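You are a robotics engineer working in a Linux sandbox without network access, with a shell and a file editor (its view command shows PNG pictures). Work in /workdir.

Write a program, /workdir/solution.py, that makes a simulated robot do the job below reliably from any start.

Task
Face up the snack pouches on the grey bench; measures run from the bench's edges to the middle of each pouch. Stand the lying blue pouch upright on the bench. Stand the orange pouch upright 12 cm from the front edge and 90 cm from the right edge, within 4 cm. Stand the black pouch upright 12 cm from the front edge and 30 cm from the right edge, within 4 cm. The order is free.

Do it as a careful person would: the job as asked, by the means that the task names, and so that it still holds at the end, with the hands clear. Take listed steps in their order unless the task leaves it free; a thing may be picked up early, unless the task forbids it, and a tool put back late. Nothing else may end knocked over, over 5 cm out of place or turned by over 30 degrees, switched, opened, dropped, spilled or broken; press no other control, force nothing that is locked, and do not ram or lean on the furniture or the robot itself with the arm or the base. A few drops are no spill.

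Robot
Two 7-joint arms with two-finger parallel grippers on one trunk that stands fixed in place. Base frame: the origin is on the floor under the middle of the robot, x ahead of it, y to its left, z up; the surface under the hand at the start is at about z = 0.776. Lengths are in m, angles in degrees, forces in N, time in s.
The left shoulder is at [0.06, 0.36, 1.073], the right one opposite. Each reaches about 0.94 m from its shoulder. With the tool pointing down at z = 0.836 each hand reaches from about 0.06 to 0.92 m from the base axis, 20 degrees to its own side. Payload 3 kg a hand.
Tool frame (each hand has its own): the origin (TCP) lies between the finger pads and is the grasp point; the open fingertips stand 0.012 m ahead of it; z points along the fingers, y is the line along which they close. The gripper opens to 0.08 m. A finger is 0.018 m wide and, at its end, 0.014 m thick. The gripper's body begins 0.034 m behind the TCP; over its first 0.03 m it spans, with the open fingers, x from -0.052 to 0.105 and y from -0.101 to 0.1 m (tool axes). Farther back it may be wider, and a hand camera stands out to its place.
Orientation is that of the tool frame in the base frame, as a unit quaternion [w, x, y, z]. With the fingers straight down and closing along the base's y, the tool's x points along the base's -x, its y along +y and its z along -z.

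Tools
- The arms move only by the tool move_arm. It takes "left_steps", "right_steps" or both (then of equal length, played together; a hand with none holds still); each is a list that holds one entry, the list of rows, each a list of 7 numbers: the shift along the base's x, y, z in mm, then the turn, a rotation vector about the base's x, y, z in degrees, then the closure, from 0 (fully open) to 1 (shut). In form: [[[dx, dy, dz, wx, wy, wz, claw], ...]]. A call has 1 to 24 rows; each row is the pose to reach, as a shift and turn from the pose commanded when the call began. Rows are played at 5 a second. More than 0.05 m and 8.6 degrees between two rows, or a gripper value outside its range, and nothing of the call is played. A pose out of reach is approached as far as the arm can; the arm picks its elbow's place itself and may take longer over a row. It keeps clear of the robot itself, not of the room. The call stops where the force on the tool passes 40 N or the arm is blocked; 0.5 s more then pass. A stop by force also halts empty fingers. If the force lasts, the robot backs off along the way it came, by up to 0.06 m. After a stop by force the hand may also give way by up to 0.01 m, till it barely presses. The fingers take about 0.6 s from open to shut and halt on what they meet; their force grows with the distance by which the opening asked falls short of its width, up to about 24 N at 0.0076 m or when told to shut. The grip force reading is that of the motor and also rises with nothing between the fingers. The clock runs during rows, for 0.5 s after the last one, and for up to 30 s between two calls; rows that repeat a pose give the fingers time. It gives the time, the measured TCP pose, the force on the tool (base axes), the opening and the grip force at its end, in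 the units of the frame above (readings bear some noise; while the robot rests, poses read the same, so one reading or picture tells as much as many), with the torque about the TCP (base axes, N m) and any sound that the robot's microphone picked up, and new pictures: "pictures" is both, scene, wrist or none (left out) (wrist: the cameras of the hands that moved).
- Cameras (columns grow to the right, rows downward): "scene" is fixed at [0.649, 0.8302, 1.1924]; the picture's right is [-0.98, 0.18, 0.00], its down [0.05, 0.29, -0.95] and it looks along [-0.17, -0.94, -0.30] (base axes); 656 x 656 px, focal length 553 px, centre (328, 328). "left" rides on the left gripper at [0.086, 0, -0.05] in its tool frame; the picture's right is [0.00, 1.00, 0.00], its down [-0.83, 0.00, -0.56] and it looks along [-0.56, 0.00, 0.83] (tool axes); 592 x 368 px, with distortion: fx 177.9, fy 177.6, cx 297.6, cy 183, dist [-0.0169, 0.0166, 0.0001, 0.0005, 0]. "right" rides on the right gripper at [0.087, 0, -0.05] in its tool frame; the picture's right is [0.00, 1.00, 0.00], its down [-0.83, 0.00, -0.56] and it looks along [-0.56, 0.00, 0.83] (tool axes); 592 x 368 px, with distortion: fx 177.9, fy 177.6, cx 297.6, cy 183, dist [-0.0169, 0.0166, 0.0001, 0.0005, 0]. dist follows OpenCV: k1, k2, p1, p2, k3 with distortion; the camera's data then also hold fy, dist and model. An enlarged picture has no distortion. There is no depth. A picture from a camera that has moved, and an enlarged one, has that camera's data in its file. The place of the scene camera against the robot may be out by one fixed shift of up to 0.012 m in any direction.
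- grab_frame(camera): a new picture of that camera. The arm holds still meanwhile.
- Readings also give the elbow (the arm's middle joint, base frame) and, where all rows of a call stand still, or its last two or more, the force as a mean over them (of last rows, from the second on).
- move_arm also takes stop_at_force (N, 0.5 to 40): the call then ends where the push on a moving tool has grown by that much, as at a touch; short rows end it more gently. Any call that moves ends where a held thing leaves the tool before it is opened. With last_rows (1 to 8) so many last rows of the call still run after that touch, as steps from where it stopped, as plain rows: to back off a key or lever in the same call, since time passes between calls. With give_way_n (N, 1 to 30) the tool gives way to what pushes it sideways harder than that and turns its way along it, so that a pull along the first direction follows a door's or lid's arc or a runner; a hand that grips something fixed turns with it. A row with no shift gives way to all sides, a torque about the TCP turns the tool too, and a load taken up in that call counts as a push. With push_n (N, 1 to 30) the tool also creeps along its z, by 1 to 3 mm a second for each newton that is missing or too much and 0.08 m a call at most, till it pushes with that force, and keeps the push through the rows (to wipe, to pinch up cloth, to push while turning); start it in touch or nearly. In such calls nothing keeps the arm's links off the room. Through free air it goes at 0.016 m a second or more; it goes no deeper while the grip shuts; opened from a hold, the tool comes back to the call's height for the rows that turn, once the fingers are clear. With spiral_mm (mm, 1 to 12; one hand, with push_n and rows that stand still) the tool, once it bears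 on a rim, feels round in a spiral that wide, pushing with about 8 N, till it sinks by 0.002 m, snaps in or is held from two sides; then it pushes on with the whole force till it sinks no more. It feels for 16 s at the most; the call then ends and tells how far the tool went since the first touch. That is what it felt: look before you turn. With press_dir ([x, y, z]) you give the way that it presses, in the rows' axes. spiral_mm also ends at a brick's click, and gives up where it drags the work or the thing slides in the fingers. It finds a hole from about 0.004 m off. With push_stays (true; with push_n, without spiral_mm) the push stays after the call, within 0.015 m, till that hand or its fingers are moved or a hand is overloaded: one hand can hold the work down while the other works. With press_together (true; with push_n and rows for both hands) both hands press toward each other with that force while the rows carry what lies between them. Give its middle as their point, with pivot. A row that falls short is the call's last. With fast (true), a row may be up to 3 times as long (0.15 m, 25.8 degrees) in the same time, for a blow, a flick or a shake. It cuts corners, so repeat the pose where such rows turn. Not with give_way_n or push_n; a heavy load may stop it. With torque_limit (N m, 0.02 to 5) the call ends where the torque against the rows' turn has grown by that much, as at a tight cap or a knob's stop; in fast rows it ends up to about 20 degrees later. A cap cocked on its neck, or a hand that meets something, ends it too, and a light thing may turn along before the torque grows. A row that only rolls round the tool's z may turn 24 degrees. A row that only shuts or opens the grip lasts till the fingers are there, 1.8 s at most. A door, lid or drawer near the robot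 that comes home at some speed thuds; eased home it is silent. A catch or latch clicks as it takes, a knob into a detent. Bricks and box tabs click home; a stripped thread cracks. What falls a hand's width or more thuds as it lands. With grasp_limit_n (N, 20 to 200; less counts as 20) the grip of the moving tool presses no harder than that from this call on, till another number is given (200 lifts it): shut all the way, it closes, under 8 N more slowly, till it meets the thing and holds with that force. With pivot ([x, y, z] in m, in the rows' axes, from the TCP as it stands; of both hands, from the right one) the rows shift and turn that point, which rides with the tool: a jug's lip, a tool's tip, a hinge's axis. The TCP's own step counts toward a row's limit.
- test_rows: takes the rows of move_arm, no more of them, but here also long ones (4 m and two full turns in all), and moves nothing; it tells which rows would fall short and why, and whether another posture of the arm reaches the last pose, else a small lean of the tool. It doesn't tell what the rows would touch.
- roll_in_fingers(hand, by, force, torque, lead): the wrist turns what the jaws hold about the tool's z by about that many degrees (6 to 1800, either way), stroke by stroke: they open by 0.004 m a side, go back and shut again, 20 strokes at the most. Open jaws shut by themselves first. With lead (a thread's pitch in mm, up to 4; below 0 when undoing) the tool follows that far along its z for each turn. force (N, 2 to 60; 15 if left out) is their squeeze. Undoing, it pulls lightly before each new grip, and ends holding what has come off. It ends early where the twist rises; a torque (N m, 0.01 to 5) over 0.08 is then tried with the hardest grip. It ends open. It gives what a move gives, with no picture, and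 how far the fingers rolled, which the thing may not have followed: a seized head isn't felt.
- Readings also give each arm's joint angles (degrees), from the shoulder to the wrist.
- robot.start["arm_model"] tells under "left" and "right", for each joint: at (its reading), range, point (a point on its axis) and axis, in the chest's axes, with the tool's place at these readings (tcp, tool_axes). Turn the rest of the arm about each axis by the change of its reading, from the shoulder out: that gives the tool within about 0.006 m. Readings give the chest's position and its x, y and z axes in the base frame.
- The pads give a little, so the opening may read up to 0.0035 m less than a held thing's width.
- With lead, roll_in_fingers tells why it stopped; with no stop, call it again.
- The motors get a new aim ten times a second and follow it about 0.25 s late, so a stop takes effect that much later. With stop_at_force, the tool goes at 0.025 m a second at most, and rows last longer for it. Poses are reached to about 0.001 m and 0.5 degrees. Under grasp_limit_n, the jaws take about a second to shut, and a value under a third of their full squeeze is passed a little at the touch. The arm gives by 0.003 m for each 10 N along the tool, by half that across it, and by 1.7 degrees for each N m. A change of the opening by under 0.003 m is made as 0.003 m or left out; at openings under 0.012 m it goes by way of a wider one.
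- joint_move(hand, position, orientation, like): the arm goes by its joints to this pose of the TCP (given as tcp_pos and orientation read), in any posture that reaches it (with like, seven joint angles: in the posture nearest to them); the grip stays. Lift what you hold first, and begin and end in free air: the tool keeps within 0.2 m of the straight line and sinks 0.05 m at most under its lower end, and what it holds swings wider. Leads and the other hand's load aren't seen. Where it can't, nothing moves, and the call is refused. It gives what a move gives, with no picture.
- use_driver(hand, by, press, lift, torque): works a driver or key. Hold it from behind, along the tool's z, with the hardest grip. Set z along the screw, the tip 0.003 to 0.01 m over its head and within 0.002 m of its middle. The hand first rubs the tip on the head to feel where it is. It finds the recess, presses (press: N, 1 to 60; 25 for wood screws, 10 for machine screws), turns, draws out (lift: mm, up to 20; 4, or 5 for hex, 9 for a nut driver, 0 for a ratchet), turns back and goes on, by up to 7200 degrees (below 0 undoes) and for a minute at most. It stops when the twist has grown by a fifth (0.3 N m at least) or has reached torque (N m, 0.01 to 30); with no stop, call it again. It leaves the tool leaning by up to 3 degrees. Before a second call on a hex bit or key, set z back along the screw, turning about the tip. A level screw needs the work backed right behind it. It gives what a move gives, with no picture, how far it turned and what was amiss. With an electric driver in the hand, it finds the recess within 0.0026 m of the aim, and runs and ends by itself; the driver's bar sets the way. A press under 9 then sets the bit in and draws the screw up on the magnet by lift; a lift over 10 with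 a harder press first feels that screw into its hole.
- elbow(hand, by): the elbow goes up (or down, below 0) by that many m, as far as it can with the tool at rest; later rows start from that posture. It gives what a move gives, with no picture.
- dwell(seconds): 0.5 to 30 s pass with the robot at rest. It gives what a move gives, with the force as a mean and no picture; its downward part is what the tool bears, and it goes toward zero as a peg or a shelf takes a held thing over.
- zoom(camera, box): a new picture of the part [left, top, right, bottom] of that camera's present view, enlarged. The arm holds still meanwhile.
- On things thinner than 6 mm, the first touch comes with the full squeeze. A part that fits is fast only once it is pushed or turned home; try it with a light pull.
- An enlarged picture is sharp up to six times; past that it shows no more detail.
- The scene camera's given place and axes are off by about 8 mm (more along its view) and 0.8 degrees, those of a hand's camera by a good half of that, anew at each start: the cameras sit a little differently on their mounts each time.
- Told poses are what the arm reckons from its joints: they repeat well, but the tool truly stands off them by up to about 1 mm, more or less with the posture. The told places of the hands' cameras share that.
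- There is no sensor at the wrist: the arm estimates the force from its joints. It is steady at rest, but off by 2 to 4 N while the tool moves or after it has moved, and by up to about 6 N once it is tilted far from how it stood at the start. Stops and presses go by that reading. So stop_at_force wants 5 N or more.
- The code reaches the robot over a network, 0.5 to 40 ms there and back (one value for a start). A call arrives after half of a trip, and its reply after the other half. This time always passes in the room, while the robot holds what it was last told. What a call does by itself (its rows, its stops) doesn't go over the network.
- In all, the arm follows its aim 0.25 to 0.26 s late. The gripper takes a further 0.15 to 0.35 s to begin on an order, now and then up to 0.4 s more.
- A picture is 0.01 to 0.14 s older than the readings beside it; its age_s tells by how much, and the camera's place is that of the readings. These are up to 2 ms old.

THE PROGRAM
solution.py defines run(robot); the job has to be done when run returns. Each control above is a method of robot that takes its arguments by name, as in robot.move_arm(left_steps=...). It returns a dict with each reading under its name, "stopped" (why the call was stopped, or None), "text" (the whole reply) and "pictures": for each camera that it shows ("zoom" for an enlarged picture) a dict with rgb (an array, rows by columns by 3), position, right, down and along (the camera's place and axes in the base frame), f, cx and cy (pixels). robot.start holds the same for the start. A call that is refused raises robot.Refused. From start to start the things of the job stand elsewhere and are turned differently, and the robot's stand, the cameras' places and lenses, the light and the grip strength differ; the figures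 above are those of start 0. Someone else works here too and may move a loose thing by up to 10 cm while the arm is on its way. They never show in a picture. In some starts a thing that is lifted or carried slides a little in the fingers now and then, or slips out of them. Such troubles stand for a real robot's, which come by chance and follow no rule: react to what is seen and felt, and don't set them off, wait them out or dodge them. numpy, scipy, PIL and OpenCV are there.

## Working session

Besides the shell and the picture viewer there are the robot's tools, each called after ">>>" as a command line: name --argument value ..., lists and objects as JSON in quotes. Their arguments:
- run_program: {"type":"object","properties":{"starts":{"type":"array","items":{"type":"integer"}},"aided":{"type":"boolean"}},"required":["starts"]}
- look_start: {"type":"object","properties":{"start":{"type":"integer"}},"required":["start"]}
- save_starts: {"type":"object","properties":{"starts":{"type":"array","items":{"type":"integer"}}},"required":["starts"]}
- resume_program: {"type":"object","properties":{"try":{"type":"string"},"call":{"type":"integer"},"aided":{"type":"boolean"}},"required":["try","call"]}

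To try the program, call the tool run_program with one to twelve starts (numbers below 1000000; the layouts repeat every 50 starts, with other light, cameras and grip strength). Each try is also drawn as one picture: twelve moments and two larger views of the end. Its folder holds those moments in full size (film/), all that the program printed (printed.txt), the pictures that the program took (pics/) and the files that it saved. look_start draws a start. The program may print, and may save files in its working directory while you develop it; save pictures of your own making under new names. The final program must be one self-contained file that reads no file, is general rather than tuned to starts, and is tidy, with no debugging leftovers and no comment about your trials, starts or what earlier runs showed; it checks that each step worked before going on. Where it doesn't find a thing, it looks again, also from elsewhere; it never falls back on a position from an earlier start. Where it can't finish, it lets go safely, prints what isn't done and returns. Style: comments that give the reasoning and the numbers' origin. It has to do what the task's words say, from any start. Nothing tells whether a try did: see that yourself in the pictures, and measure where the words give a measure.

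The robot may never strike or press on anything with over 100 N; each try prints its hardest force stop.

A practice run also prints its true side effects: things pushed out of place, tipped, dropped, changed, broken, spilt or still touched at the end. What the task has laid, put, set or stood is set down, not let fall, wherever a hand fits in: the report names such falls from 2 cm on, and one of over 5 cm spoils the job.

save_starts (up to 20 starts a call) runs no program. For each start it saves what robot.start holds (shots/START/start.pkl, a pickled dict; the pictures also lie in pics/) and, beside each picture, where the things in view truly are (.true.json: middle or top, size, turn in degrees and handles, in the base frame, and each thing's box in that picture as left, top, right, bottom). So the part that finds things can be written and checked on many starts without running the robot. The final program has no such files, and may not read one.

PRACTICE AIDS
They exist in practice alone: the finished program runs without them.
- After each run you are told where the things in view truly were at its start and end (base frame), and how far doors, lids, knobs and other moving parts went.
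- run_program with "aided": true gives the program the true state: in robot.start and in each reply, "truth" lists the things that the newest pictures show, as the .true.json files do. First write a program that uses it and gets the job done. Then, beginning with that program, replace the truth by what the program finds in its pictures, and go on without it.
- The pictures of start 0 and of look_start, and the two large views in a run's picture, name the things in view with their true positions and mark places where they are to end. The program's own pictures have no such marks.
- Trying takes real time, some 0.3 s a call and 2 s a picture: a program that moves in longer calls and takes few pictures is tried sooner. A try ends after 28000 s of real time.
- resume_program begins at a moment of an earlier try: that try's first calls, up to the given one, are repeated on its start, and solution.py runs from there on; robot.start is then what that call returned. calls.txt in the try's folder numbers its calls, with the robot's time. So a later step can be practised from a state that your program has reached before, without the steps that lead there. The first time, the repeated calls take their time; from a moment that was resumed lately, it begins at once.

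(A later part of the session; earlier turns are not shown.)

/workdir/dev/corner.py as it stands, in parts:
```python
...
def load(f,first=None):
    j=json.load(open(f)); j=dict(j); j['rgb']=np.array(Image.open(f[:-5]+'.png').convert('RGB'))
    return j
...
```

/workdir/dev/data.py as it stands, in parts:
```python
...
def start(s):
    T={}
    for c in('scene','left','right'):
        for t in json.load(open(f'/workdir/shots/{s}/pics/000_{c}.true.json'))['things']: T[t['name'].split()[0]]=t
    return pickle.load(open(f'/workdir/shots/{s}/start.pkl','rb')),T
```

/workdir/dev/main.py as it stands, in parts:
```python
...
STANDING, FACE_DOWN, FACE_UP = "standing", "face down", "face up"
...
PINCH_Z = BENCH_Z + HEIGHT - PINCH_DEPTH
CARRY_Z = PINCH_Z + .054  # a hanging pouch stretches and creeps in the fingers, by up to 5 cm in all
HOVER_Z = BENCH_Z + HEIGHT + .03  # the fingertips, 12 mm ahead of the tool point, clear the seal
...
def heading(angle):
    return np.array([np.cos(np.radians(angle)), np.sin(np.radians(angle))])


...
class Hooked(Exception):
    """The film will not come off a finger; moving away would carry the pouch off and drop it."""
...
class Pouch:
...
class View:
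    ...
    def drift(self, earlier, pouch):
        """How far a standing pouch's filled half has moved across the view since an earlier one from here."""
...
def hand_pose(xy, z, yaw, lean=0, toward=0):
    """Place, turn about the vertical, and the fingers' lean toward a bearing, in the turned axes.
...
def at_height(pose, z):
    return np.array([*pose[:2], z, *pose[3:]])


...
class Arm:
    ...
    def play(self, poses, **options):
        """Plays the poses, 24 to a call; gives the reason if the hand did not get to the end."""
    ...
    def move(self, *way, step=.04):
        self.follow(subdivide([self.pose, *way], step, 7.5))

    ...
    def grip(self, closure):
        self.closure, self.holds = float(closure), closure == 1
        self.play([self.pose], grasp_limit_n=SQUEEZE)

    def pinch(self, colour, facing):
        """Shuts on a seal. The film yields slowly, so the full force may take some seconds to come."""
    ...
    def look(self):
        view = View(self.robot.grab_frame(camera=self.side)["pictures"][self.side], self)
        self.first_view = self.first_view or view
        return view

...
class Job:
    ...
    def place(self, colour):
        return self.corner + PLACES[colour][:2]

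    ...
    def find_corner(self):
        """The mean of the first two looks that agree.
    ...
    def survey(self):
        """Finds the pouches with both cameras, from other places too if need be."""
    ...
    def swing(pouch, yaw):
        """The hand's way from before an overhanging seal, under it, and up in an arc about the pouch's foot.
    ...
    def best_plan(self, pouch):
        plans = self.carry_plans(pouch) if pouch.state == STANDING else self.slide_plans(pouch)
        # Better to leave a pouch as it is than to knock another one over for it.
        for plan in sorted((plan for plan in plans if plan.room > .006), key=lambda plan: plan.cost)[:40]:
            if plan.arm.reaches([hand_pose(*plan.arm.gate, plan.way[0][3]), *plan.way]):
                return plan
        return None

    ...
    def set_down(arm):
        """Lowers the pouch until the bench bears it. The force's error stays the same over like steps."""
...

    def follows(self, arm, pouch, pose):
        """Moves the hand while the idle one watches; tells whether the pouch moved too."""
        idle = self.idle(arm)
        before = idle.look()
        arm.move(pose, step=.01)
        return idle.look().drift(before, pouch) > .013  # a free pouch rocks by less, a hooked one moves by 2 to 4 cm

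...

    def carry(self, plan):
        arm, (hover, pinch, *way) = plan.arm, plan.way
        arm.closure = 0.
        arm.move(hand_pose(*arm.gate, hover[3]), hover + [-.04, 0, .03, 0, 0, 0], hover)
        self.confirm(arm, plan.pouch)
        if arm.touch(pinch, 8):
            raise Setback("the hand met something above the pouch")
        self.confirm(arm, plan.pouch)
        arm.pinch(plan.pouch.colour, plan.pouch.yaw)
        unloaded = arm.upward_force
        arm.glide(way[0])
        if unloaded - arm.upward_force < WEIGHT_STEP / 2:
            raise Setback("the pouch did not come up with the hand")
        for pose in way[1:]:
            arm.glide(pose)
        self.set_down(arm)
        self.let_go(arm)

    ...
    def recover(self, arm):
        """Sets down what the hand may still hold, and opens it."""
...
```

```bash
cd /workdir; python3 - <<'E'
p='/workdir/dev/main.py'; s=open(p).read()
a=s.index("    def follows(self"); b=s.index("    def carry(self, plan):")
s=s[:a]+'''    def hooked(self, arm, pouch, z):
        """Rises to z, then sinks by 2 cm, while the idle hand watches whether the pouch follows.

        One that only rocks, or drops off the pad on the way up, doesn't follow both moves.
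        """
        idle = self.idle(arm)
        view = idle.look()
        for height in (z, z - .02):
            arm.move(at_height(arm.pose, height), step=.01)
            earlier, view = view, idle.look()
            if view.drift(earlier, pouch) < .01:  # from the idle hand, 2 cm of height look like 1.5
                return False
        return True

    def let_go(self, arm):
        """Opens and rises off the seal, making sure that the film has not stayed hooked on a pad."""
        pose = arm.pose
        pouch, arm.load = replace(arm.load, xy=pose[:2], yaw=arm.load.yaw + pose[3]), None
        clear, slack = max(pose[2] + .05, HOVER_Z + .005), at_height(pose, PINCH_Z - .004)
        across = np.array([*heading(pouch.yaw), 0, 0, 0, 0])
        # Opening wide mostly sheds the film; a finger that takes the seal along by 3 cm doesn't tip
        # the pouch. Narrowed again, a finger that is still hooked lifts it straight, without a swing.
        for closure in (.8, .25, FIRST):
            arm.grip(closure)
        for pull in (.02, -.02, .03, -.03, 0):
            if not self.hooked(arm, pouch, clear):
                arm.closure = .25
                return
            # Rising well to one side of the pouch strips the film off the pad. It may be on either
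            # finger, and no pull is so long that the other one, 4 cm from the middle, would push the pouch.
            arm.closure = .75
            arm.move(at_height(pose, arm.position[2]), step=.005)
            arm.closure = 0.
            arm.move(slack, slack + pull * across, step=.01)
        raise Hooked(f"the {pouch.colour} pouch stands, but stays hooked on the {arm.side} hand")

'''+s[b:]
open(p,'w').write(s)
E
cat > dev/x_cycle.py <<'E'


SQUEEZE = 200
def run(robot):
    job = Job(robot)
    def truth(arm, key='pudi'):
        T = robot.grab_frame(camera=job.idle(arm).side)['truth']
        return next((x for x in T if x['name'][:4] == key), None)
    job.corner = job.find_corner(); job.survey()
    plan = job.best_plan(job.pouches['black'])
    arm = plan.arm; goal = job.place('black')
    real = Job.hooked; notes = []; last = [None]
    def hooked(self, arm, pouch, z):
        r = real(self, arm, pouch, z); t = last[0] = truth(arm)
        d = np.round((np.array(t['centre'][:2]) - pouch.xy) * 1000).astype(int)
        notes.append(f"{'H' if r else 'f'}{d[0]}" + ('' if r == (t.get('top_z', 0) > 1.064) else f"!{t['centre'][2]}/{t.get('top_z')}"))
        return r
    Job.hooked = hooked
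    yaw = plan.way[-1][3]; out = []
    for k in range(8):
        notes.clear()
        try:
            if k == 0: job.carry(plan)
            else:
                t = last[0]
                if t['centre'][2] < .9: out.append('TOPPLED'); break
                xy = np.array(t['centre'][:2]); arm.closure = 0.
                arm.move(at_height(arm.pose, HOVER_Z + .01), hand_pose(xy, HOVER_Z + .01, yaw), hand_pose(xy, PINCH_Z, yaw), step=.02)
                arm.pinch('black', 180)
                arm.move(hand_pose(xy, CARRY_Z, yaw), hand_pose(goal + (.03, 0), CARRY_Z, yaw + 25), hand_pose(goal + (.03, 0), CARRY_Z, yaw), step=.012)
                job.set_down(arm); job.let_go(arm)
        except Setback as e:
            notes.append('SB'); job.recover(arm); last[0] = truth(arm)
        except Hooked as e:
            out.append(' '.join(notes) + ' STUCK'); break
        out.append(' '.join(notes))
    print(' | '.join(out))
E
(cat dev/main.py dev/x_cycle.py; echo "FIRST = .75") > solution.py
```

```text
(no output)
```

>>> run_program --starts '[108,74,76,78,100,21,25,20,1,28,102,75]' --aided true

```text
start 108: the program ran to its end; ended at 110 s after 89 calls; force stops 0; side effects: pudina is still touched; picture: runs/042_start108/film.png
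truly, at the start (base frame, m): aloo sev pouch middle [0.549, 0.03, 0.814], turned -90.0 degrees; filling bench top [0.75, 0.31, 0.776], turned -90.0 degrees; ratlami sev pouch middle [0.725, 0.265, 0.917], turned 172.0 degrees; pudina mix pouch middle [0.708, -0.386, 0.917], turned 161.0 degrees; lid middle [0.675, 0.515, 0.835], turned -88.0 degrees; food box middle [0.675, 0.515, 0.806], turned -88.0 degrees; vanilla round pack middle [0.47, 0.6, 0.798], turned -90.0 degrees
truly, at the end (base frame, m): aloo sev pouch middle [0.549, 0.03, 0.814], turned -90.0 degrees; ratlami sev pouch middle [0.725, 0.265, 0.917], turned 172.0 degrees; pudina mix pouch middle [0.462, -0.236, 0.914]
f-4 | H-18 H-69 H-29 H-69 H-12 STUCK

start 74: the program ran to its end; ended at 191 s after 162 calls; force stops 0; side effects: none; picture: runs/042_start74/film.png
truly, at the start (base frame, m): aloo sev pouch middle [0.549, -0.02, 0.814], turned -90.0 degrees; filling bench top [0.75, 0.26, 0.776], turned -90.0 degrees; ratlami sev pouch middle [0.704, 0.23, 0.917], turned -163.0 degrees; pudina mix pouch middle [0.731, -0.317, 0.917], turned 69.0 degrees; lid middle [0.675, 0.465, 0.835], turned -88.0 degrees; food box middle [0.675, 0.465, 0.806], turned -88.0 degrees; vanilla round pack middle [0.47, 0.55, 0.798], turned -90.0 degrees
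truly, at the end (base frame, m): aloo sev pouch middle [0.549, -0.02, 0.814], turned -90.0 degrees; filling bench top [0.75, 0.26, 0.776], turned -90.0 degrees; ratlami sev pouch middle [0.704, 0.23, 0.917], turned -163.0 degrees; pudina mix pouch middle [0.492, -0.246, 0.917]
f-4 | f-2 | f-7 | f-5 | f-9 | f-8 | f-4 | f-7

start 76: the program ran to its end; ended at 181 s after 161 calls; force stops 0; side effects: pudina is still touched; picture: runs/042_start76/film.png
truly, at the start (base frame, m): aloo sev pouch middle [0.549, 0.08, 0.814], turned -90.0 degrees; filling bench top [0.75, 0.36, 0.776], turned -90.0 degrees; ratlami sev pouch middle [0.654, 0.352, 0.917], turned 48.0 degrees; pudina mix pouch middle [0.713, -0.27, 0.917], turned -137.0 degrees; lid middle [0.675, 0.565, 0.835], turned -88.0 degrees; vanilla round pack middle [0.47, 0.65, 0.798], turned -90.0 degrees; food box middle [0.675, 0.565, 0.806], turned -88.0 degrees
truly, at the end (base frame, m): aloo sev pouch middle [0.549, 0.08, 0.814], turned -90.0 degrees; filling bench top [0.75, 0.36, 0.776], turned -90.0 degrees; ratlami sev pouch middle [0.654, 0.352, 0.917], turned 48.0 degrees; pudina mix pouch middle [0.473, -0.186, 0.914]
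f-7 | f-7 | f1 | f-3 | f-5 | H-16 H-66 H-24 H-68 H-17 STUCK

start 78: the program ran to its end; ended at 119 s after 98 calls; force stops 0; side effects: pudina is still touched; picture: runs/042_start78/film.png
truly, at the start (base frame, m): aloo sev pouch middle [0.599, 0.03, 0.814], turned -90.0 degrees; filling bench top [0.8, 0.31, 0.776], turned -90.0 degrees; ratlami sev pouch middle [0.749, 0.236, 0.917], turned -30.0 degrees; pudina mix pouch middle [0.771, -0.419, 0.917], turned -87.0 degrees; lid middle [0.725, 0.515, 0.835], turned -88.0 degrees; food box middle [0.725, 0.515, 0.806], turned -88.0 degrees; vanilla round pack middle [0.52, 0.6, 0.798], turned -90.0 degrees
truly, at the end (base frame, m): aloo sev pouch middle [0.599, 0.03, 0.814], turned -90.0 degrees; filling bench top [0.8, 0.31, 0.776], turned -90.0 degrees; ratlami sev pouch middle [0.749, 0.236, 0.917], turned -30.0 degrees; pudina mix pouch middle [0.5, -0.232, 0.915]
f-25 | H-21 H-71 H-29 H-81 H-20 STUCK

start 100: the program ran to its end; ended at 207 s after 178 calls; force stops 0; side effects: pudina mix pouch was let fall 3 cm into its place; picture: runs/042_start100/film.png
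truly, at the start (base frame, m): aloo sev pouch middle [0.599, -0.02, 0.814], turned -90.0 degrees; filling bench top [0.8, 0.26, 0.776], turned -90.0 degrees; ratlami sev pouch middle [0.755, 0.176, 0.917], turned -165.0 degrees; pudina mix pouch middle [0.758, -0.374, 0.917], turned 61.0 degrees
truly, at the end (base frame, m): aloo sev pouch middle [0.599, -0.02, 0.814], turned -90.0 degrees; filling bench top [0.8, 0.26, 0.776], turned -90.0 degrees; ratlami sev pouch middle [0.755, 0.176, 0.917], turned -165.0 degrees; pudina mix pouch middle [0.545, -0.27, 0.913]
f-4 | f-8 | f-5 | H-8 f-14 | H-4!0.917/1.059 f-5 | SB f1 | SB f0 | SB f-6

start 21: the program ran to its end; ended at 200 s after 176 calls; force stops 0; side effects: none; picture: runs/042_start21/film.png
truly, at the start (base frame, m): aloo sev pouch middle [0.649, 0.08, 0.814], turned -90.0 degrees; ratlami sev pouch middle [0.768, 0.306, 0.917], turned 20.0 degrees; pudina mix pouch middle [0.815, -0.365, 0.917], turned -46.0 degrees; lid middle [0.775, 0.565, 0.835], turned -88.0 degrees; food box middle [0.775, 0.565, 0.806], turned -88.0 degrees
truly, at the end (base frame, m): aloo sev pouch middle [0.649, 0.08, 0.814], turned -90.0 degrees; ratlami sev pouch middle [0.768, 0.306, 0.917], turned 20.0 degrees; pudina mix pouch middle [0.58, -0.144, 0.917]
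f-5 | f-31!0.934/1.085 | H-48!0.917/1.059 f-50 | f-3 | f-1 | f-19!0.939/1.097 | f-7 | f-19

start 25: the program ran to its end; ended at 131 s after 113 calls; force stops 0; side effects: pudina is still touched; picture: runs/042_start25/film.png
truly, at the start (base frame, m): aloo sev pouch middle [0.599, 0.03, 0.814], turned -90.0 degrees; filling bench top [0.8, 0.31, 0.776], turned -90.0 degrees; ratlami sev pouch middle [0.681, 0.208, 0.917], turned -11.0 degrees; pudina mix pouch middle [0.778, -0.276, 0.917], turned -38.0 degrees; lid middle [0.725, 0.515, 0.835], turned -88.0 degrees; vanilla round pack middle [0.52, 0.6, 0.798], turned -90.0 degrees; food box middle [0.725, 0.515, 0.806], turned -88.0 degrees
truly, at the end (base frame, m): aloo sev pouch middle [0.599, 0.03, 0.814], turned -90.0 degrees; filling bench top [0.8, 0.31, 0.776], turned -90.0 degrees; ratlami sev pouch middle [0.681, 0.208, 0.917], turned -11.0 degrees; pudina mix pouch middle [0.516, -0.237, 0.913]
f-4 | f-6 | H-14 H-66 H-30 H-76 H-19 STUCK

start 20: the program ran to its end; ended at 134 s after 113 calls; force stops 0; side effects: pudina is still touched; picture: runs/042_start20/film.png
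truly, at the start (base frame, m): aloo sev pouch middle [0.549, 0.03, 0.814], turned -90.0 degrees; filling bench top [0.75, 0.31, 0.776], turned -90.0 degrees; ratlami sev pouch middle [0.678, 0.197, 0.917], turned 171.0 degrees; pudina mix pouch middle [0.744, -0.378, 0.917], turned -110.0 degrees; lid middle [0.675, 0.515, 0.835], turned -88.0 degrees; food box middle [0.675, 0.515, 0.806], turned -88.0 degrees
truly, at the end (base frame, m): aloo sev pouch middle [0.549, 0.03, 0.814], turned -90.0 degrees; filling bench top [0.75, 0.31, 0.776], turned -90.0 degrees; ratlami sev pouch middle [0.678, 0.197, 0.917], turned 171.0 degrees; pudina mix pouch middle [0.475, -0.237, 0.914]
f-10 | f-5 | H-14 H-59 H-21 H-66 H-15 STUCK

start 1: the program ran to its end; ended at 209 s after 177 calls; force stops 0; side effects: none; picture: runs/042_start1/film.png
truly, at the start (base frame, m): aloo sev pouch middle [0.649, 0.03, 0.814], turned -90.0 degrees; filling bench top [0.85, 0.31, 0.776], turned -90.0 degrees; ratlami sev pouch middle [0.754, 0.221, 0.917], turned -19.0 degrees; pudina mix pouch middle [0.815, -0.436, 0.917], turned -47.0 degrees
truly, at the end (base frame, m): aloo sev pouch middle [0.649, 0.03, 0.814], turned -90.0 degrees; filling bench top [0.85, 0.31, 0.776], turned -90.0 degrees; ratlami sev pouch middle [0.754, 0.221, 0.917], turned -19.0 degrees; pudina mix pouch middle [0.598, -0.249, 0.917]
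H-7!0.917/1.059 f-5 | f-7 | f-12!0.943/1.1 | f-20 | f-10 | f-5 | H-22 f-43 | f-3

start 28: the program ran to its end; ended at 233 s after 207 calls; force stops 0; side effects: none; picture: runs/042_start28/film.png
truly, at the start (base frame, m): aloo sev pouch middle [0.599, 0.03, 0.814], turned -90.0 degrees; filling bench top [0.8, 0.31, 0.776], turned -90.0 degrees; ratlami sev pouch middle [0.749, 0.236, 0.917], turned -30.0 degrees; pudina mix pouch middle [0.771, -0.419, 0.917], turned -87.0 degrees; lid middle [0.725, 0.515, 0.835], turned -88.0 degrees
truly, at the end (base frame, m): aloo sev pouch middle [0.599, 0.03, 0.814], turned -90.0 degrees; filling bench top [0.8, 0.31, 0.776], turned -90.0 degrees; ratlami sev pouch middle [0.749, 0.236, 0.917], turned -30.0 degrees; pudina mix pouch middle [0.532, -0.207, 0.917]
f0 | f-7 | f-37 | H-24!0.917/1.059 f-27 | f-8 | f-7 | H-14 H-66 H-28 f-85!0.937/1.078 | f-18

start 102: the program ran to its end; ended at 127 s after 103 calls; force stops 0; side effects: pudina is still touched; picture: runs/042_start102/film.png
truly, at the start (base frame, m): aloo sev pouch middle [0.549, 0.08, 0.814], turned -90.0 degrees; filling bench top [0.75, 0.36, 0.776], turned -90.0 degrees; ratlami sev pouch middle [0.713, 0.31, 0.917], turned 178.0 degrees; pudina mix pouch middle [0.727, -0.144, 0.917], turned 19.0 degrees; lid middle [0.675, 0.565, 0.835], turned -88.0 degrees; food box middle [0.675, 0.565, 0.806], turned -88.0 degrees; vanilla round pack middle [0.47, 0.65, 0.798], turned -90.0 degrees
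truly, at the end (base frame, m): aloo sev pouch middle [0.549, 0.08, 0.814], turned -90.0 degrees; filling bench top [0.75, 0.36, 0.776], turned -90.0 degrees; ratlami sev pouch middle [0.713, 0.31, 0.917], turned 178.0 degrees; pudina mix pouch middle [0.476, -0.178, 0.914]
H-52!0.917/1.06 f-52 | H-12 H-60 H-24 H-67 H-16 STUCK

start 75: the program ran to its end; ended at 117 s after 95 calls; force stops 0; side effects: pudina is still touched; picture: runs/042_start75/film.png
truly, at the start (base frame, m): aloo sev pouch middle [0.599, 0.03, 0.814], turned -90.0 degrees; filling bench top [0.8, 0.31, 0.776], turned -90.0 degrees; ratlami sev pouch middle [0.681, 0.208, 0.917], turned -11.0 degrees; pudina mix pouch middle [0.778, -0.276, 0.917], turned -38.0 degrees; lid middle [0.725, 0.515, 0.835], turned -88.0 degrees; vanilla round pack middle [0.52, 0.6, 0.798], turned -90.0 degrees; food box middle [0.725, 0.515, 0.806], turned -88.0 degrees
truly, at the end (base frame, m): aloo sev pouch middle [0.599, 0.03, 0.814], turned -90.0 degrees; filling bench top [0.8, 0.31, 0.776], turned -90.0 degrees; ratlami sev pouch middle [0.681, 0.208, 0.917], turned -11.0 degrees; pudina mix pouch middle [0.518, -0.228, 0.913]
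f-3 | H-10 H-59 H-22 H-65 H-11 STUCK
```

```bash
cd /workdir; cat > dev/x_gap.py <<'E'


def run(robot):
    job = Job(robot)
    def truth(arm, key='pudi'):
        T = robot.grab_frame(camera=job.idle(arm).side)['truth']
        return next((x for x in T if x['name'][:4] == key), None)
    job.corner = job.find_corner(); job.survey()
    plan = job.best_plan(job.pouches['black'])
    arm = plan.arm; goal = job.place('black')
    W = []; gap = [0]
    note = Arm.note
    def n(self, reply):
        note(self, reply)
        if self.holds: W.append((self.opening * 1e4, self.squeeze))
    Arm.note = n
    def pinch(self, colour, facing):
        self.load = Pouch(colour, STANDING, np.zeros(2), facing - self.pose[3])
        self.closure = 1 - gap[0] / 800; self.holds = True
        self.play([self.pose], grasp_limit_n=SQUEEZE)
        if self.opening > .004 or self.squeeze < 12: self.play([self.pose] * 3)
    Arm.pinch = pinch
    last = [None]; res = ['']
    def let_go(self, arm):
        pose = arm.pose; arm.load = None
        arm.grip(.8); arm.grip(.25); res[0] = f"z{pose[2]*1000-1000:.0f}"
        for pull in (0, -.025, .025, -.025, .025):
            if pull: arm.move(at_height(pose, PINCH_Z - .004), at_height(pose, PINCH_Z - .004) + [pull, 0, 0, 0, 0, 0], step=.01)
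            arm.move(at_height(arm.pose, max(pose[2] + .045, HOVER_Z)), step=.01)
            t = last[0] = truth(arm); h = t.get('top_z', 0) > 1.07
            res[0] += f" {'H' if h else 'f'}{(t['centre'][0] - pose[0]) * 1000:.0f}"
            if not h: return
        raise Hooked
    Job.let_go = let_go
    yaw = plan.way[-1][3]; first = int(abs(robot.start['left_tcp_pos'][0]) * 1e4)
    for k in range(7):
        gap[0] = GAPS[(first + k) % len(GAPS)]; W.clear(); stop = False; extra = ''
        try:
            if k == 0: job.carry(plan)
            else:
                t = last[0]
                if t['centre'][2] < .9: print('TOPPLED'); break
                xy = np.array(t['centre'][:2]); arm.closure = 0.
                arm.move(at_height(arm.pose, HOVER_Z + .01), hand_pose(xy, HOVER_Z + .01, yaw), hand_pose(xy, PINCH_Z, yaw), step=.02)
                arm.pinch('black', 180)
                arm.move(hand_pose(xy, CARRY_Z, yaw), hand_pose(goal + (.03, 0), CARRY_Z, yaw + 25), hand_pose(goal + (.03, 0), CARRY_Z, yaw), step=.012)
                job.set_down(arm); job.let_go(arm)
        except Setback as e:
            extra = 'SB ' + ('slip' if 'left the' in str(e) else str(e)[:25]); job.recover(arm)
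        except Hooked as e:
            stop = True
        w = np.array(W)
        print(f"g{gap[0]} w{w[0,0]:.0f}/{w[:,0].min():.0f} N{w[0,1]:.0f}/{w[-1,1]:.0f} {res[0]} {extra}", end='| ')
        if stop: break
    print()
E
(cat dev/main.py dev/x_gap.py; echo "GAPS = [0, 6, 10]") > solution.py
```

```text
(no output)
```

>>> run_program --starts '[108,74,76,78,100,21,25,20,1,28,102,75]' --aided true

```text
start 108: the program ran to its end; ended at 166 s after 137 calls; force stops 0; side effects: none; picture: runs/043_start108/film.png
truly, at the start (base frame, m): aloo sev pouch middle [0.549, 0.03, 0.814], turned -90.0 degrees; filling bench top [0.75, 0.31, 0.776], turned -90.0 degrees; ratlami sev pouch middle [0.725, 0.265, 0.917], turned 172.0 degrees; pudina mix pouch middle [0.708, -0.386, 0.917], turned 161.0 degrees; lid middle [0.675, 0.515, 0.835], turned -88.0 degrees; food box middle [0.675, 0.515, 0.806], turned -88.0 degrees; vanilla round pack middle [0.47, 0.6, 0.798], turned -90.0 degrees
truly, at the end (base frame, m): aloo sev pouch middle [0.549, 0.03, 0.814], turned -90.0 degrees; ratlami sev pouch middle [0.725, 0.265, 0.917], turned 172.0 degrees; pudina mix pouch middle [0.493, -0.235, 0.917]
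g6 w15/15 N22/22 z37 f-7 | g10 w15/14 N22/22 z32 f-6 | g0 w15/13 N22/21 z37 f-8 | g6 w15/13 N22/22 z33 f-4 | g10 w15/11 N22/22 z34 f-4 | g0 w15/8 N22/22 z28 f-5 | g6 w15/8 N22/22 z28 f-5 |

start 74: the program ran to its end; ended at 187 s after 127 calls; force stops 0; side effects: none; picture: runs/043_start74/film.png
truly, at the start (base frame, m): aloo sev pouch middle [0.549, -0.02, 0.814], turned -90.0 degrees; filling bench top [0.75, 0.26, 0.776], turned -90.0 degrees; ratlami sev pouch middle [0.704, 0.23, 0.917], turned -163.0 degrees; pudina mix pouch middle [0.731, -0.317, 0.917], turned 69.0 degrees; lid middle [0.675, 0.465, 0.835], turned -88.0 degrees; food box middle [0.675, 0.465, 0.806], turned -88.0 degrees; vanilla round pack middle [0.47, 0.55, 0.798], turned -90.0 degrees
truly, at the end (base frame, m): aloo sev pouch middle [0.549, -0.02, 0.814], turned -90.0 degrees; filling bench top [0.75, 0.26, 0.776], turned -90.0 degrees; ratlami sev pouch middle [0.704, 0.23, 0.917], turned -163.0 degrees; pudina mix pouch middle [0.491, -0.279, 0.917]
g0 w18/18 N21/22 z42 f-4 | g6 w10/3 N43/44 z27 f-5 | g10 w18/14 N23/23 z58 f-4 | g0 w18/18 N22/22 z33 f-9 | g6 w18/0 N23/34 z38 f-4 | g10 w18/7 N23/43 z31 f-9 | g0 w10/10 N42/21 z52 f-8 |

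start 76: the program ran to its end; ended at 179 s after 128 calls; force stops 0; side effects: none; picture: runs/043_start76/film.png
truly, at the start (base frame, m): aloo sev pouch middle [0.549, 0.08, 0.814], turned -90.0 degrees; filling bench top [0.75, 0.36, 0.776], turned -90.0 degrees; ratlami sev pouch middle [0.654, 0.352, 0.917], turned 48.0 degrees; pudina mix pouch middle [0.713, -0.27, 0.917], turned -137.0 degrees; lid middle [0.675, 0.565, 0.835], turned -88.0 degrees; vanilla round pack middle [0.47, 0.65, 0.798], turned -90.0 degrees; food box middle [0.675, 0.565, 0.806], turned -88.0 degrees
truly, at the end (base frame, m): aloo sev pouch middle [0.549, 0.08, 0.814], turned -90.0 degrees; ratlami sev pouch middle [0.654, 0.352, 0.917], turned 48.0 degrees; pudina mix pouch middle [0.488, -0.192, 0.917]
g10 w15/13 N23/23 z47 f-6 | g0 w15/4 N23/43 z33 f-6 | g6 w11/11 N43/22 z48 f-5 | g10 w15/13 N22/23 z32 f-7 | g0 w15/13 N23/23 z42 f-5 | g6 w15/6 N23/43 z28 f-6 | g10 w15/13 N22/21 z42 f-7 |

start 78: the program ran to its end; ended at 189 s after 130 calls; force stops 0; side effects: none; picture: runs/043_start78/film.png
truly, at the start (base frame, m): aloo sev pouch middle [0.599, 0.03, 0.814], turned -90.0 degrees; filling bench top [0.8, 0.31, 0.776], turned -90.0 degrees; ratlami sev pouch middle [0.749, 0.236, 0.917], turned -30.0 degrees; pudina mix pouch middle [0.771, -0.419, 0.917], turned -87.0 degrees; lid middle [0.725, 0.515, 0.835], turned -88.0 degrees; food box middle [0.725, 0.515, 0.806], turned -88.0 degrees; vanilla round pack middle [0.52, 0.6, 0.798], turned -90.0 degrees
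truly, at the end (base frame, m): aloo sev pouch middle [0.599, 0.03, 0.814], turned -90.0 degrees; filling bench top [0.8, 0.31, 0.776], turned -90.0 degrees; ratlami sev pouch middle [0.749, 0.236, 0.917], turned -30.0 degrees; pudina mix pouch middle [0.548, -0.251, 0.917]
g0 w17/0 N23/34 z47 f-3 | g6 w17/14 N23/23 z32 f-5 | g10 w17/11 N22/21 z38 f-5 | g0 w14/14 N21/23 z38 f-6 | g6 w17/3 N23/50 z39 f-5 | g10 w17/14 N23/22 z28 f-8 | g0 w17/0 N23/33 z44 f-3 |

start 100: the program ran to its end; ended at 187 s after 135 calls; force stops 0; side effects: none; picture: runs/043_start100/film.png
truly, at the start (base frame, m): aloo sev pouch middle [0.599, -0.02, 0.814], turned -90.0 degrees; filling bench top [0.8, 0.26, 0.776], turned -90.0 degrees; ratlami sev pouch middle [0.755, 0.176, 0.917], turned -165.0 degrees; pudina mix pouch middle [0.758, -0.374, 0.917], turned 61.0 degrees
truly, at the end (base frame, m): aloo sev pouch middle [0.599, -0.02, 0.814], turned -90.0 degrees; filling bench top [0.8, 0.26, 0.776], turned -90.0 degrees; ratlami sev pouch middle [0.755, 0.176, 0.917], turned -165.0 degrees; pudina mix pouch middle [0.543, -0.272, 0.917]
g10 w15/13 N23/23 z38 f-6 | g0 w15/13 N22/21 z27 f-7 | g6 w15/9 N22/37 z42 f-3 | g10 w15/13 N22/21 z27 f-7 | g0 w15/13 N22/21 z33 f-7 | g6 w15/4 N22/34 z32 f-7 | g10 w15/0 N22/33 z42 f-7 |

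start 21: the program ran to its end; ended at 180 s after 135 calls; force stops 0; side effects: none; picture: runs/043_start21/film.png
truly, at the start (base frame, m): aloo sev pouch middle [0.649, 0.08, 0.814], turned -90.0 degrees; ratlami sev pouch middle [0.768, 0.306, 0.917], turned 20.0 degrees; pudina mix pouch middle [0.815, -0.365, 0.917], turned -46.0 degrees; lid middle [0.775, 0.565, 0.835], turned -88.0 degrees; food box middle [0.775, 0.565, 0.806], turned -88.0 degrees
truly, at the end (base frame, m): aloo sev pouch middle [0.649, 0.08, 0.814], turned -90.0 degrees; ratlami sev pouch middle [0.768, 0.306, 0.917], turned 20.0 degrees; pudina mix pouch middle [0.592, -0.184, 0.917]
g10 w19/16 N21/20 z48 f-6 | g0 w16/13 N21/21 z28 f-5 | g6 w16/0 N21/32 z43 f-5 | g10 w16/0 N21/27 z38 f-7 | g0 w16/13 N22/22 z22 f-8 | g6 w16/0 N21/35 z32 f-3 | g10 w16/13 N21/20 z29 f-8 |

start 25: the program ran to its end; ended at 184 s after 132 calls; force stops 0; side effects: none; picture: runs/043_start25/film.png
truly, at the start (base frame, m): aloo sev pouch middle [0.599, 0.03, 0.814], turned -90.0 degrees; filling bench top [0.8, 0.31, 0.776], turned -90.0 degrees; ratlami sev pouch middle [0.681, 0.208, 0.917], turned -11.0 degrees; pudina mix pouch middle [0.778, -0.276, 0.917], turned -38.0 degrees; lid middle [0.725, 0.515, 0.835], turned -88.0 degrees; vanilla round pack middle [0.52, 0.6, 0.798], turned -90.0 degrees; food box middle [0.725, 0.515, 0.806], turned -88.0 degrees
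truly, at the end (base frame, m): aloo sev pouch middle [0.599, 0.03, 0.814], turned -90.0 degrees; filling bench top [0.8, 0.31, 0.776], turned -90.0 degrees; ratlami sev pouch middle [0.681, 0.208, 0.917], turned -11.0 degrees; pudina mix pouch middle [0.54, -0.241, 0.917]
g0 w20/0 N22/33 z52 f-17 | g6 w16/12 N22/23 z37 f-6 | g10 w16/12 N22/21 z28 f-7 | g0 w12/8 N42/41 z36 f-3 | g6 w16/12 N23/22 z28 f-6 | g10 w16/12 N22/21 z32 f-7 | g0 w16/16 N22/22 z36 f-7 |

start 20: the program ran to its end; ended at 189 s after 132 calls; force stops 0; side effects: none; picture: runs/043_start20/film.png
truly, at the start (base frame, m): aloo sev pouch middle [0.549, 0.03, 0.814], turned -90.0 degrees; filling bench top [0.75, 0.31, 0.776], turned -90.0 degrees; ratlami sev pouch middle [0.678, 0.197, 0.917], turned 171.0 degrees; pudina mix pouch middle [0.744, -0.378, 0.917], turned -110.0 degrees; lid middle [0.675, 0.515, 0.835], turned -88.0 degrees; food box middle [0.675, 0.515, 0.806], turned -88.0 degrees
truly, at the end (base frame, m): aloo sev pouch middle [0.549, 0.03, 0.814], turned -90.0 degrees; filling bench top [0.75, 0.31, 0.776], turned -90.0 degrees; ratlami sev pouch middle [0.678, 0.197, 0.917], turned 171.0 degrees; pudina mix pouch middle [0.493, -0.237, 0.917]
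g6 w15/0 N22/28 z43 f-3 | g10 w15/11 N22/22 z32 f-10 | g0 w15/8 N22/35 z33 f-1 | g6 w15/0 N19/27 z36 f-5 | g10 w15/11 N22/22 z38 f-5 | g0 w15/11 N21/21 z43 f-6 | g6 w15/4 N22/34 z28 f-4 |

start 1: the program ran to its end; ended at 173 s after 116 calls; force stops 0; side effects: none; picture: runs/043_start1/film.png
truly, at the start (base frame, m): aloo sev pouch middle [0.649, 0.03, 0.814], turned -90.0 degrees; filling bench top [0.85, 0.31, 0.776], turned -90.0 degrees; ratlami sev pouch middle [0.754, 0.221, 0.917], turned -19.0 degrees; pudina mix pouch middle [0.815, -0.436, 0.917], turned -47.0 degrees
truly, at the end (base frame, m): aloo sev pouch middle [0.649, 0.03, 0.814], turned -90.0 degrees; filling bench top [0.85, 0.31, 0.776], turned -90.0 degrees; ratlami sev pouch middle [0.754, 0.221, 0.917], turned -19.0 degrees; pudina mix pouch middle [0.596, -0.227, 0.917]
g6 w17/13 N21/21 z56 f-7 | g10 w16/13 N21/21 z27 f-5 | g0 w16/13 N21/21 z28 f-8 | g6 w16/0 N21/26 z53 f-33 | g10 w16/0 N21/27 z36 f-3 | g0 w16/0 N21/26 z82 f-12 SB slip| g6 w16/15 N21/21 z53 f-6 |

start 28: the program ran to its end; ended at 190 s after 136 calls; force stops 0; side effects: none; picture: runs/043_start28/film.png
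truly, at the start (base frame, m): aloo sev pouch middle [0.599, 0.03, 0.814], turned -90.0 degrees; filling bench top [0.8, 0.31, 0.776], turned -90.0 degrees; ratlami sev pouch middle [0.749, 0.236, 0.917], turned -30.0 degrees; pudina mix pouch middle [0.771, -0.419, 0.917], turned -87.0 degrees; lid middle [0.725, 0.515, 0.835], turned -88.0 degrees
truly, at the end (base frame, m): aloo sev pouch middle [0.599, 0.03, 0.814], turned -90.0 degrees; filling bench top [0.8, 0.31, 0.776], turned -90.0 degrees; ratlami sev pouch middle [0.749, 0.236, 0.917], turned -30.0 degrees; pudina mix pouch middle [0.546, -0.245, 0.917]
g6 w9/3 N37/41 z33 f-7 | g10 w12/0 N41/33 z39 f-11 | g0 w15/12 N22/20 z33 f-7 | g6 w15/12 N22/22 z28 f-9 | g10 w15/0 N22/32 z33 f-6 | g0 w15/15 N21/22 z36 f-4 | g6 w15/0 N21/29 z32 f-5 |

start 102: the program ran to its end; ended at 175 s after 134 calls; force stops 0; side effects: none; picture: runs/043_start102/film.png
truly, at the start (base frame, m): aloo sev pouch middle [0.549, 0.08, 0.814], turned -90.0 degrees; filling bench top [0.75, 0.36, 0.776], turned -90.0 degrees; ratlami sev pouch middle [0.713, 0.31, 0.917], turned 178.0 degrees; pudina mix pouch middle [0.727, -0.144, 0.917], turned 19.0 degrees; lid middle [0.675, 0.565, 0.835], turned -88.0 degrees; food box middle [0.675, 0.565, 0.806], turned -88.0 degrees; vanilla round pack middle [0.47, 0.65, 0.798], turned -90.0 degrees
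truly, at the end (base frame, m): aloo sev pouch middle [0.549, 0.08, 0.814], turned -90.0 degrees; filling bench top [0.75, 0.36, 0.776], turned -90.0 degrees; ratlami sev pouch middle [0.713, 0.31, 0.917], turned 178.0 degrees; pudina mix pouch middle [0.497, -0.178, 0.917]
g10 w12/0 N26/21 z48 f-7 | g0 w16/12 N26/25 z33 f-5 | g6 w16/12 N26/26 z38 f-8 | g10 w16/8 N26/27 z32 f-7 | g0 w16/8 N26/26 z32 f-8 | g6 w16/12 N21/21 z33 f-5 | g10 w16/12 N21/20 z28 f-6 |

start 75: the program ran to its end; ended at 175 s after 139 calls; force stops 0; side effects: none; picture: runs/043_start75/film.png
truly, at the start (base frame, m): aloo sev pouch middle [0.599, 0.03, 0.814], turned -90.0 degrees; filling bench top [0.8, 0.31, 0.776], turned -90.0 degrees; ratlami sev pouch middle [0.681, 0.208, 0.917], turned -11.0 degrees; pudina mix pouch middle [0.778, -0.276, 0.917], turned -38.0 degrees; lid middle [0.725, 0.515, 0.835], turned -88.0 degrees; vanilla round pack middle [0.52, 0.6, 0.798], turned -90.0 degrees; food box middle [0.725, 0.515, 0.806], turned -88.0 degrees
truly, at the end (base frame, m): aloo sev pouch middle [0.599, 0.03, 0.814], turned -90.0 degrees; filling bench top [0.8, 0.31, 0.776], turned -90.0 degrees; ratlami sev pouch middle [0.681, 0.208, 0.917], turned -11.0 degrees; pudina mix pouch middle [0.542, -0.232, 0.917]
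g0 w14/12 N28/28 z32 f-5 | g6 w14/11 N28/28 z32 f-7 | g10 w14/10 N28/28 z27 f-6 | g0 w14/0 N28/21 z38 f-7 | g6 w14/11 N28/27 z33 f-9 | g10 w14/13 N28/28 z34 f-6 | g0 w16/10 N27/26 z22 f-7 |
```

```bash
cd /workdir; for s in 108 75 78; do tail -1 runs/042_start$s/calls.txt; done; (cat dev/main.py dev/x_man.py; echo "MAN = ['twist(50)','lean(35,180)','lean(35,90)','lean(35,-90)','lean(35,0)','dive(.02)','drag(.05)','reshut()']") > solution.py
```

```text
89 109.9 s move_arm
95 117.0 s move_arm
98 119.0 s move_arm
```

>>> resume_program --try "042_start108" --call 89 --aided true

```text
start 108: the program ran to its end; ended at 156 s after 36 calls; force stops 0; side effects: none; picture: runs/044_start108/film.png
truly, at the start (base frame, m): aloo sev pouch middle [0.549, 0.03, 0.814], turned -90.0 degrees; filling bench top [0.75, 0.31, 0.776], turned -90.0 degrees; ratlami sev pouch middle [0.725, 0.265, 0.917], turned 172.0 degrees; pudina mix pouch middle [0.708, -0.386, 0.917], turned 161.0 degrees; lid middle [0.675, 0.515, 0.835], turned -88.0 degrees; food box middle [0.675, 0.515, 0.806], turned -88.0 degrees; vanilla round pack middle [0.47, 0.6, 0.798], turned -90.0 degrees
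truly, at the end (base frame, m): aloo sev pouch middle [0.549, 0.03, 0.814], turned -90.0 degrees; ratlami sev pouch middle [0.725, 0.265, 0.917], turned 172.0 degrees; pudina mix pouch middle [0.488, -0.221, 0.916]

twist(50) -> tw: [-31, -14] z 0.914 top 1.067 | tw: [-29, 15] z 0.914 top 1.06 | test: [-11, 3] z 0.958 top 1.106 | 
lean(35,180) -> lean: [-37, -3] z 0.954 top 1.103 | test: [-12, 5] z 0.96 top 1.11 | 
lean(35,90) -> lean: [-26, 14] z 0.935 top 1.084 | test: [-8, 5] z 0.961 top 1.112 | 
lean(35,-90) -> lean: [-11, 15] z 0.917 top 1.059 | test: [-10, 14] z 0.916 top 1.053 | FREE
```

>>> resume_program --try "042_start75" --call 95 --aided true

```text
start 75: the program crashed; ended at 125 s after 6 calls; force stops 0; side effects: pudina is still touched; picture: runs/045_start75/film.png
truly, at the start (base frame, m): aloo sev pouch middle [0.599, 0.03, 0.814], turned -90.0 degrees; filling bench top [0.8, 0.31, 0.776], turned -90.0 degrees; ratlami sev pouch middle [0.681, 0.208, 0.917], turned -11.0 degrees; pudina mix pouch middle [0.778, -0.276, 0.917], turned -38.0 degrees; lid middle [0.725, 0.515, 0.835], turned -88.0 degrees; vanilla round pack middle [0.52, 0.6, 0.798], turned -90.0 degrees; food box middle [0.725, 0.515, 0.806], turned -88.0 degrees
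truly, at the end (base frame, m): aloo sev pouch middle [0.599, 0.03, 0.814], turned -90.0 degrees; filling bench top [0.8, 0.31, 0.776], turned -90.0 degrees; ratlami sev pouch middle [0.681, 0.208, 0.917], turned -11.0 degrees; pudina mix pouch middle [0.539, -0.218, 0.913]

twist(50) -> tw: [-19, -9] z 0.914 top 1.066 | tw: [-14, 19] z 0.912 top 1.052 | Traceback (most recent call last):
  File "<frozen runpy>", line 203, in _run_module_as_main
  File "<frozen runpy>", line 88, in _run_code
  File "solution.py", line 844, in run
    if test(): print('FREE'); return
       ~~~~^^
  File "solution.py", line 825, in test
    mv(P()); arm.grip(.75); mv(P(z=1.095)); z = tell('test')
    ~~^^^^^
  File "solution.py", line 823, in mv
    def mv(*w): arm.move(*w, step=.01)
                ~~~~~~~~^^^^^^^^^^^^^^
  File "solution.py", line 415, in move
    self.follow(subdivide([self.pose, *way], step, 7.5))
    ~~~~~~~~~~~^^^^^^^^^^^^^^^^^^^^^^^^^^^^^^^^^^^^^^^^^
  File "solution.py", line 412, in follow
    raise Setback(trouble)
<run_path>.Setback: the right hand fell short
```

>>> resume_program --try "042_start78" --call 98 --aided true

```text
start 78: the program crashed; ended at 127 s after 6 calls; force stops 0; side effects: pudina is still touched; picture: runs/046_start78/film.png
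truly, at the start (base frame, m): aloo sev pouch middle [0.599, 0.03, 0.814], turned -90.0 degrees; filling bench top [0.8, 0.31, 0.776], turned -90.0 degrees; ratlami sev pouch middle [0.749, 0.236, 0.917], turned -30.0 degrees; pudina mix pouch middle [0.771, -0.419, 0.917], turned -87.0 degrees; lid middle [0.725, 0.515, 0.835], turned -88.0 degrees; food box middle [0.725, 0.515, 0.806], turned -88.0 degrees; vanilla round pack middle [0.52, 0.6, 0.798], turned -90.0 degrees
truly, at the end (base frame, m): aloo sev pouch middle [0.599, 0.03, 0.814], turned -90.0 degrees; filling bench top [0.8, 0.31, 0.776], turned -90.0 degrees; ratlami sev pouch middle [0.749, 0.236, 0.917], turned -30.0 degrees; pudina mix pouch middle [0.511, -0.214, 0.914]

twist(50) -> tw: [-43, -17] z 0.915 top 1.07 | tw: [-45, 18] z 0.914 top 1.065 | Traceback (most recent call last):
  File "<frozen runpy>", line 203, in _run_module_as_main
  File "<frozen runpy>", line 88, in _run_code
  File "solution.py", line 844, in run
    if test(): print('FREE'); return
       ~~~~^^
  File "solution.py", line 825, in test
    mv(P()); arm.grip(.75); mv(P(z=1.095)); z = tell('test')
    ~~^^^^^
  File "solution.py", line 823, in mv
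    def mv(*w): arm.move(*w, step=.01)
                ~~~~~~~~^^^^^^^^^^^^^^
  File "solution.py", line 415, in move
    self.follow(subdivide([self.pose, *way], step, 7.5))
    ~~~~~~~~~~~^^^^^^^^^^^^^^^^^^^^^^^^^^^^^^^^^^^^^^^^^
  File "solution.py", line 412, in follow
    raise Setback(trouble)
<run_path>.Setback: the right hand fell short
```

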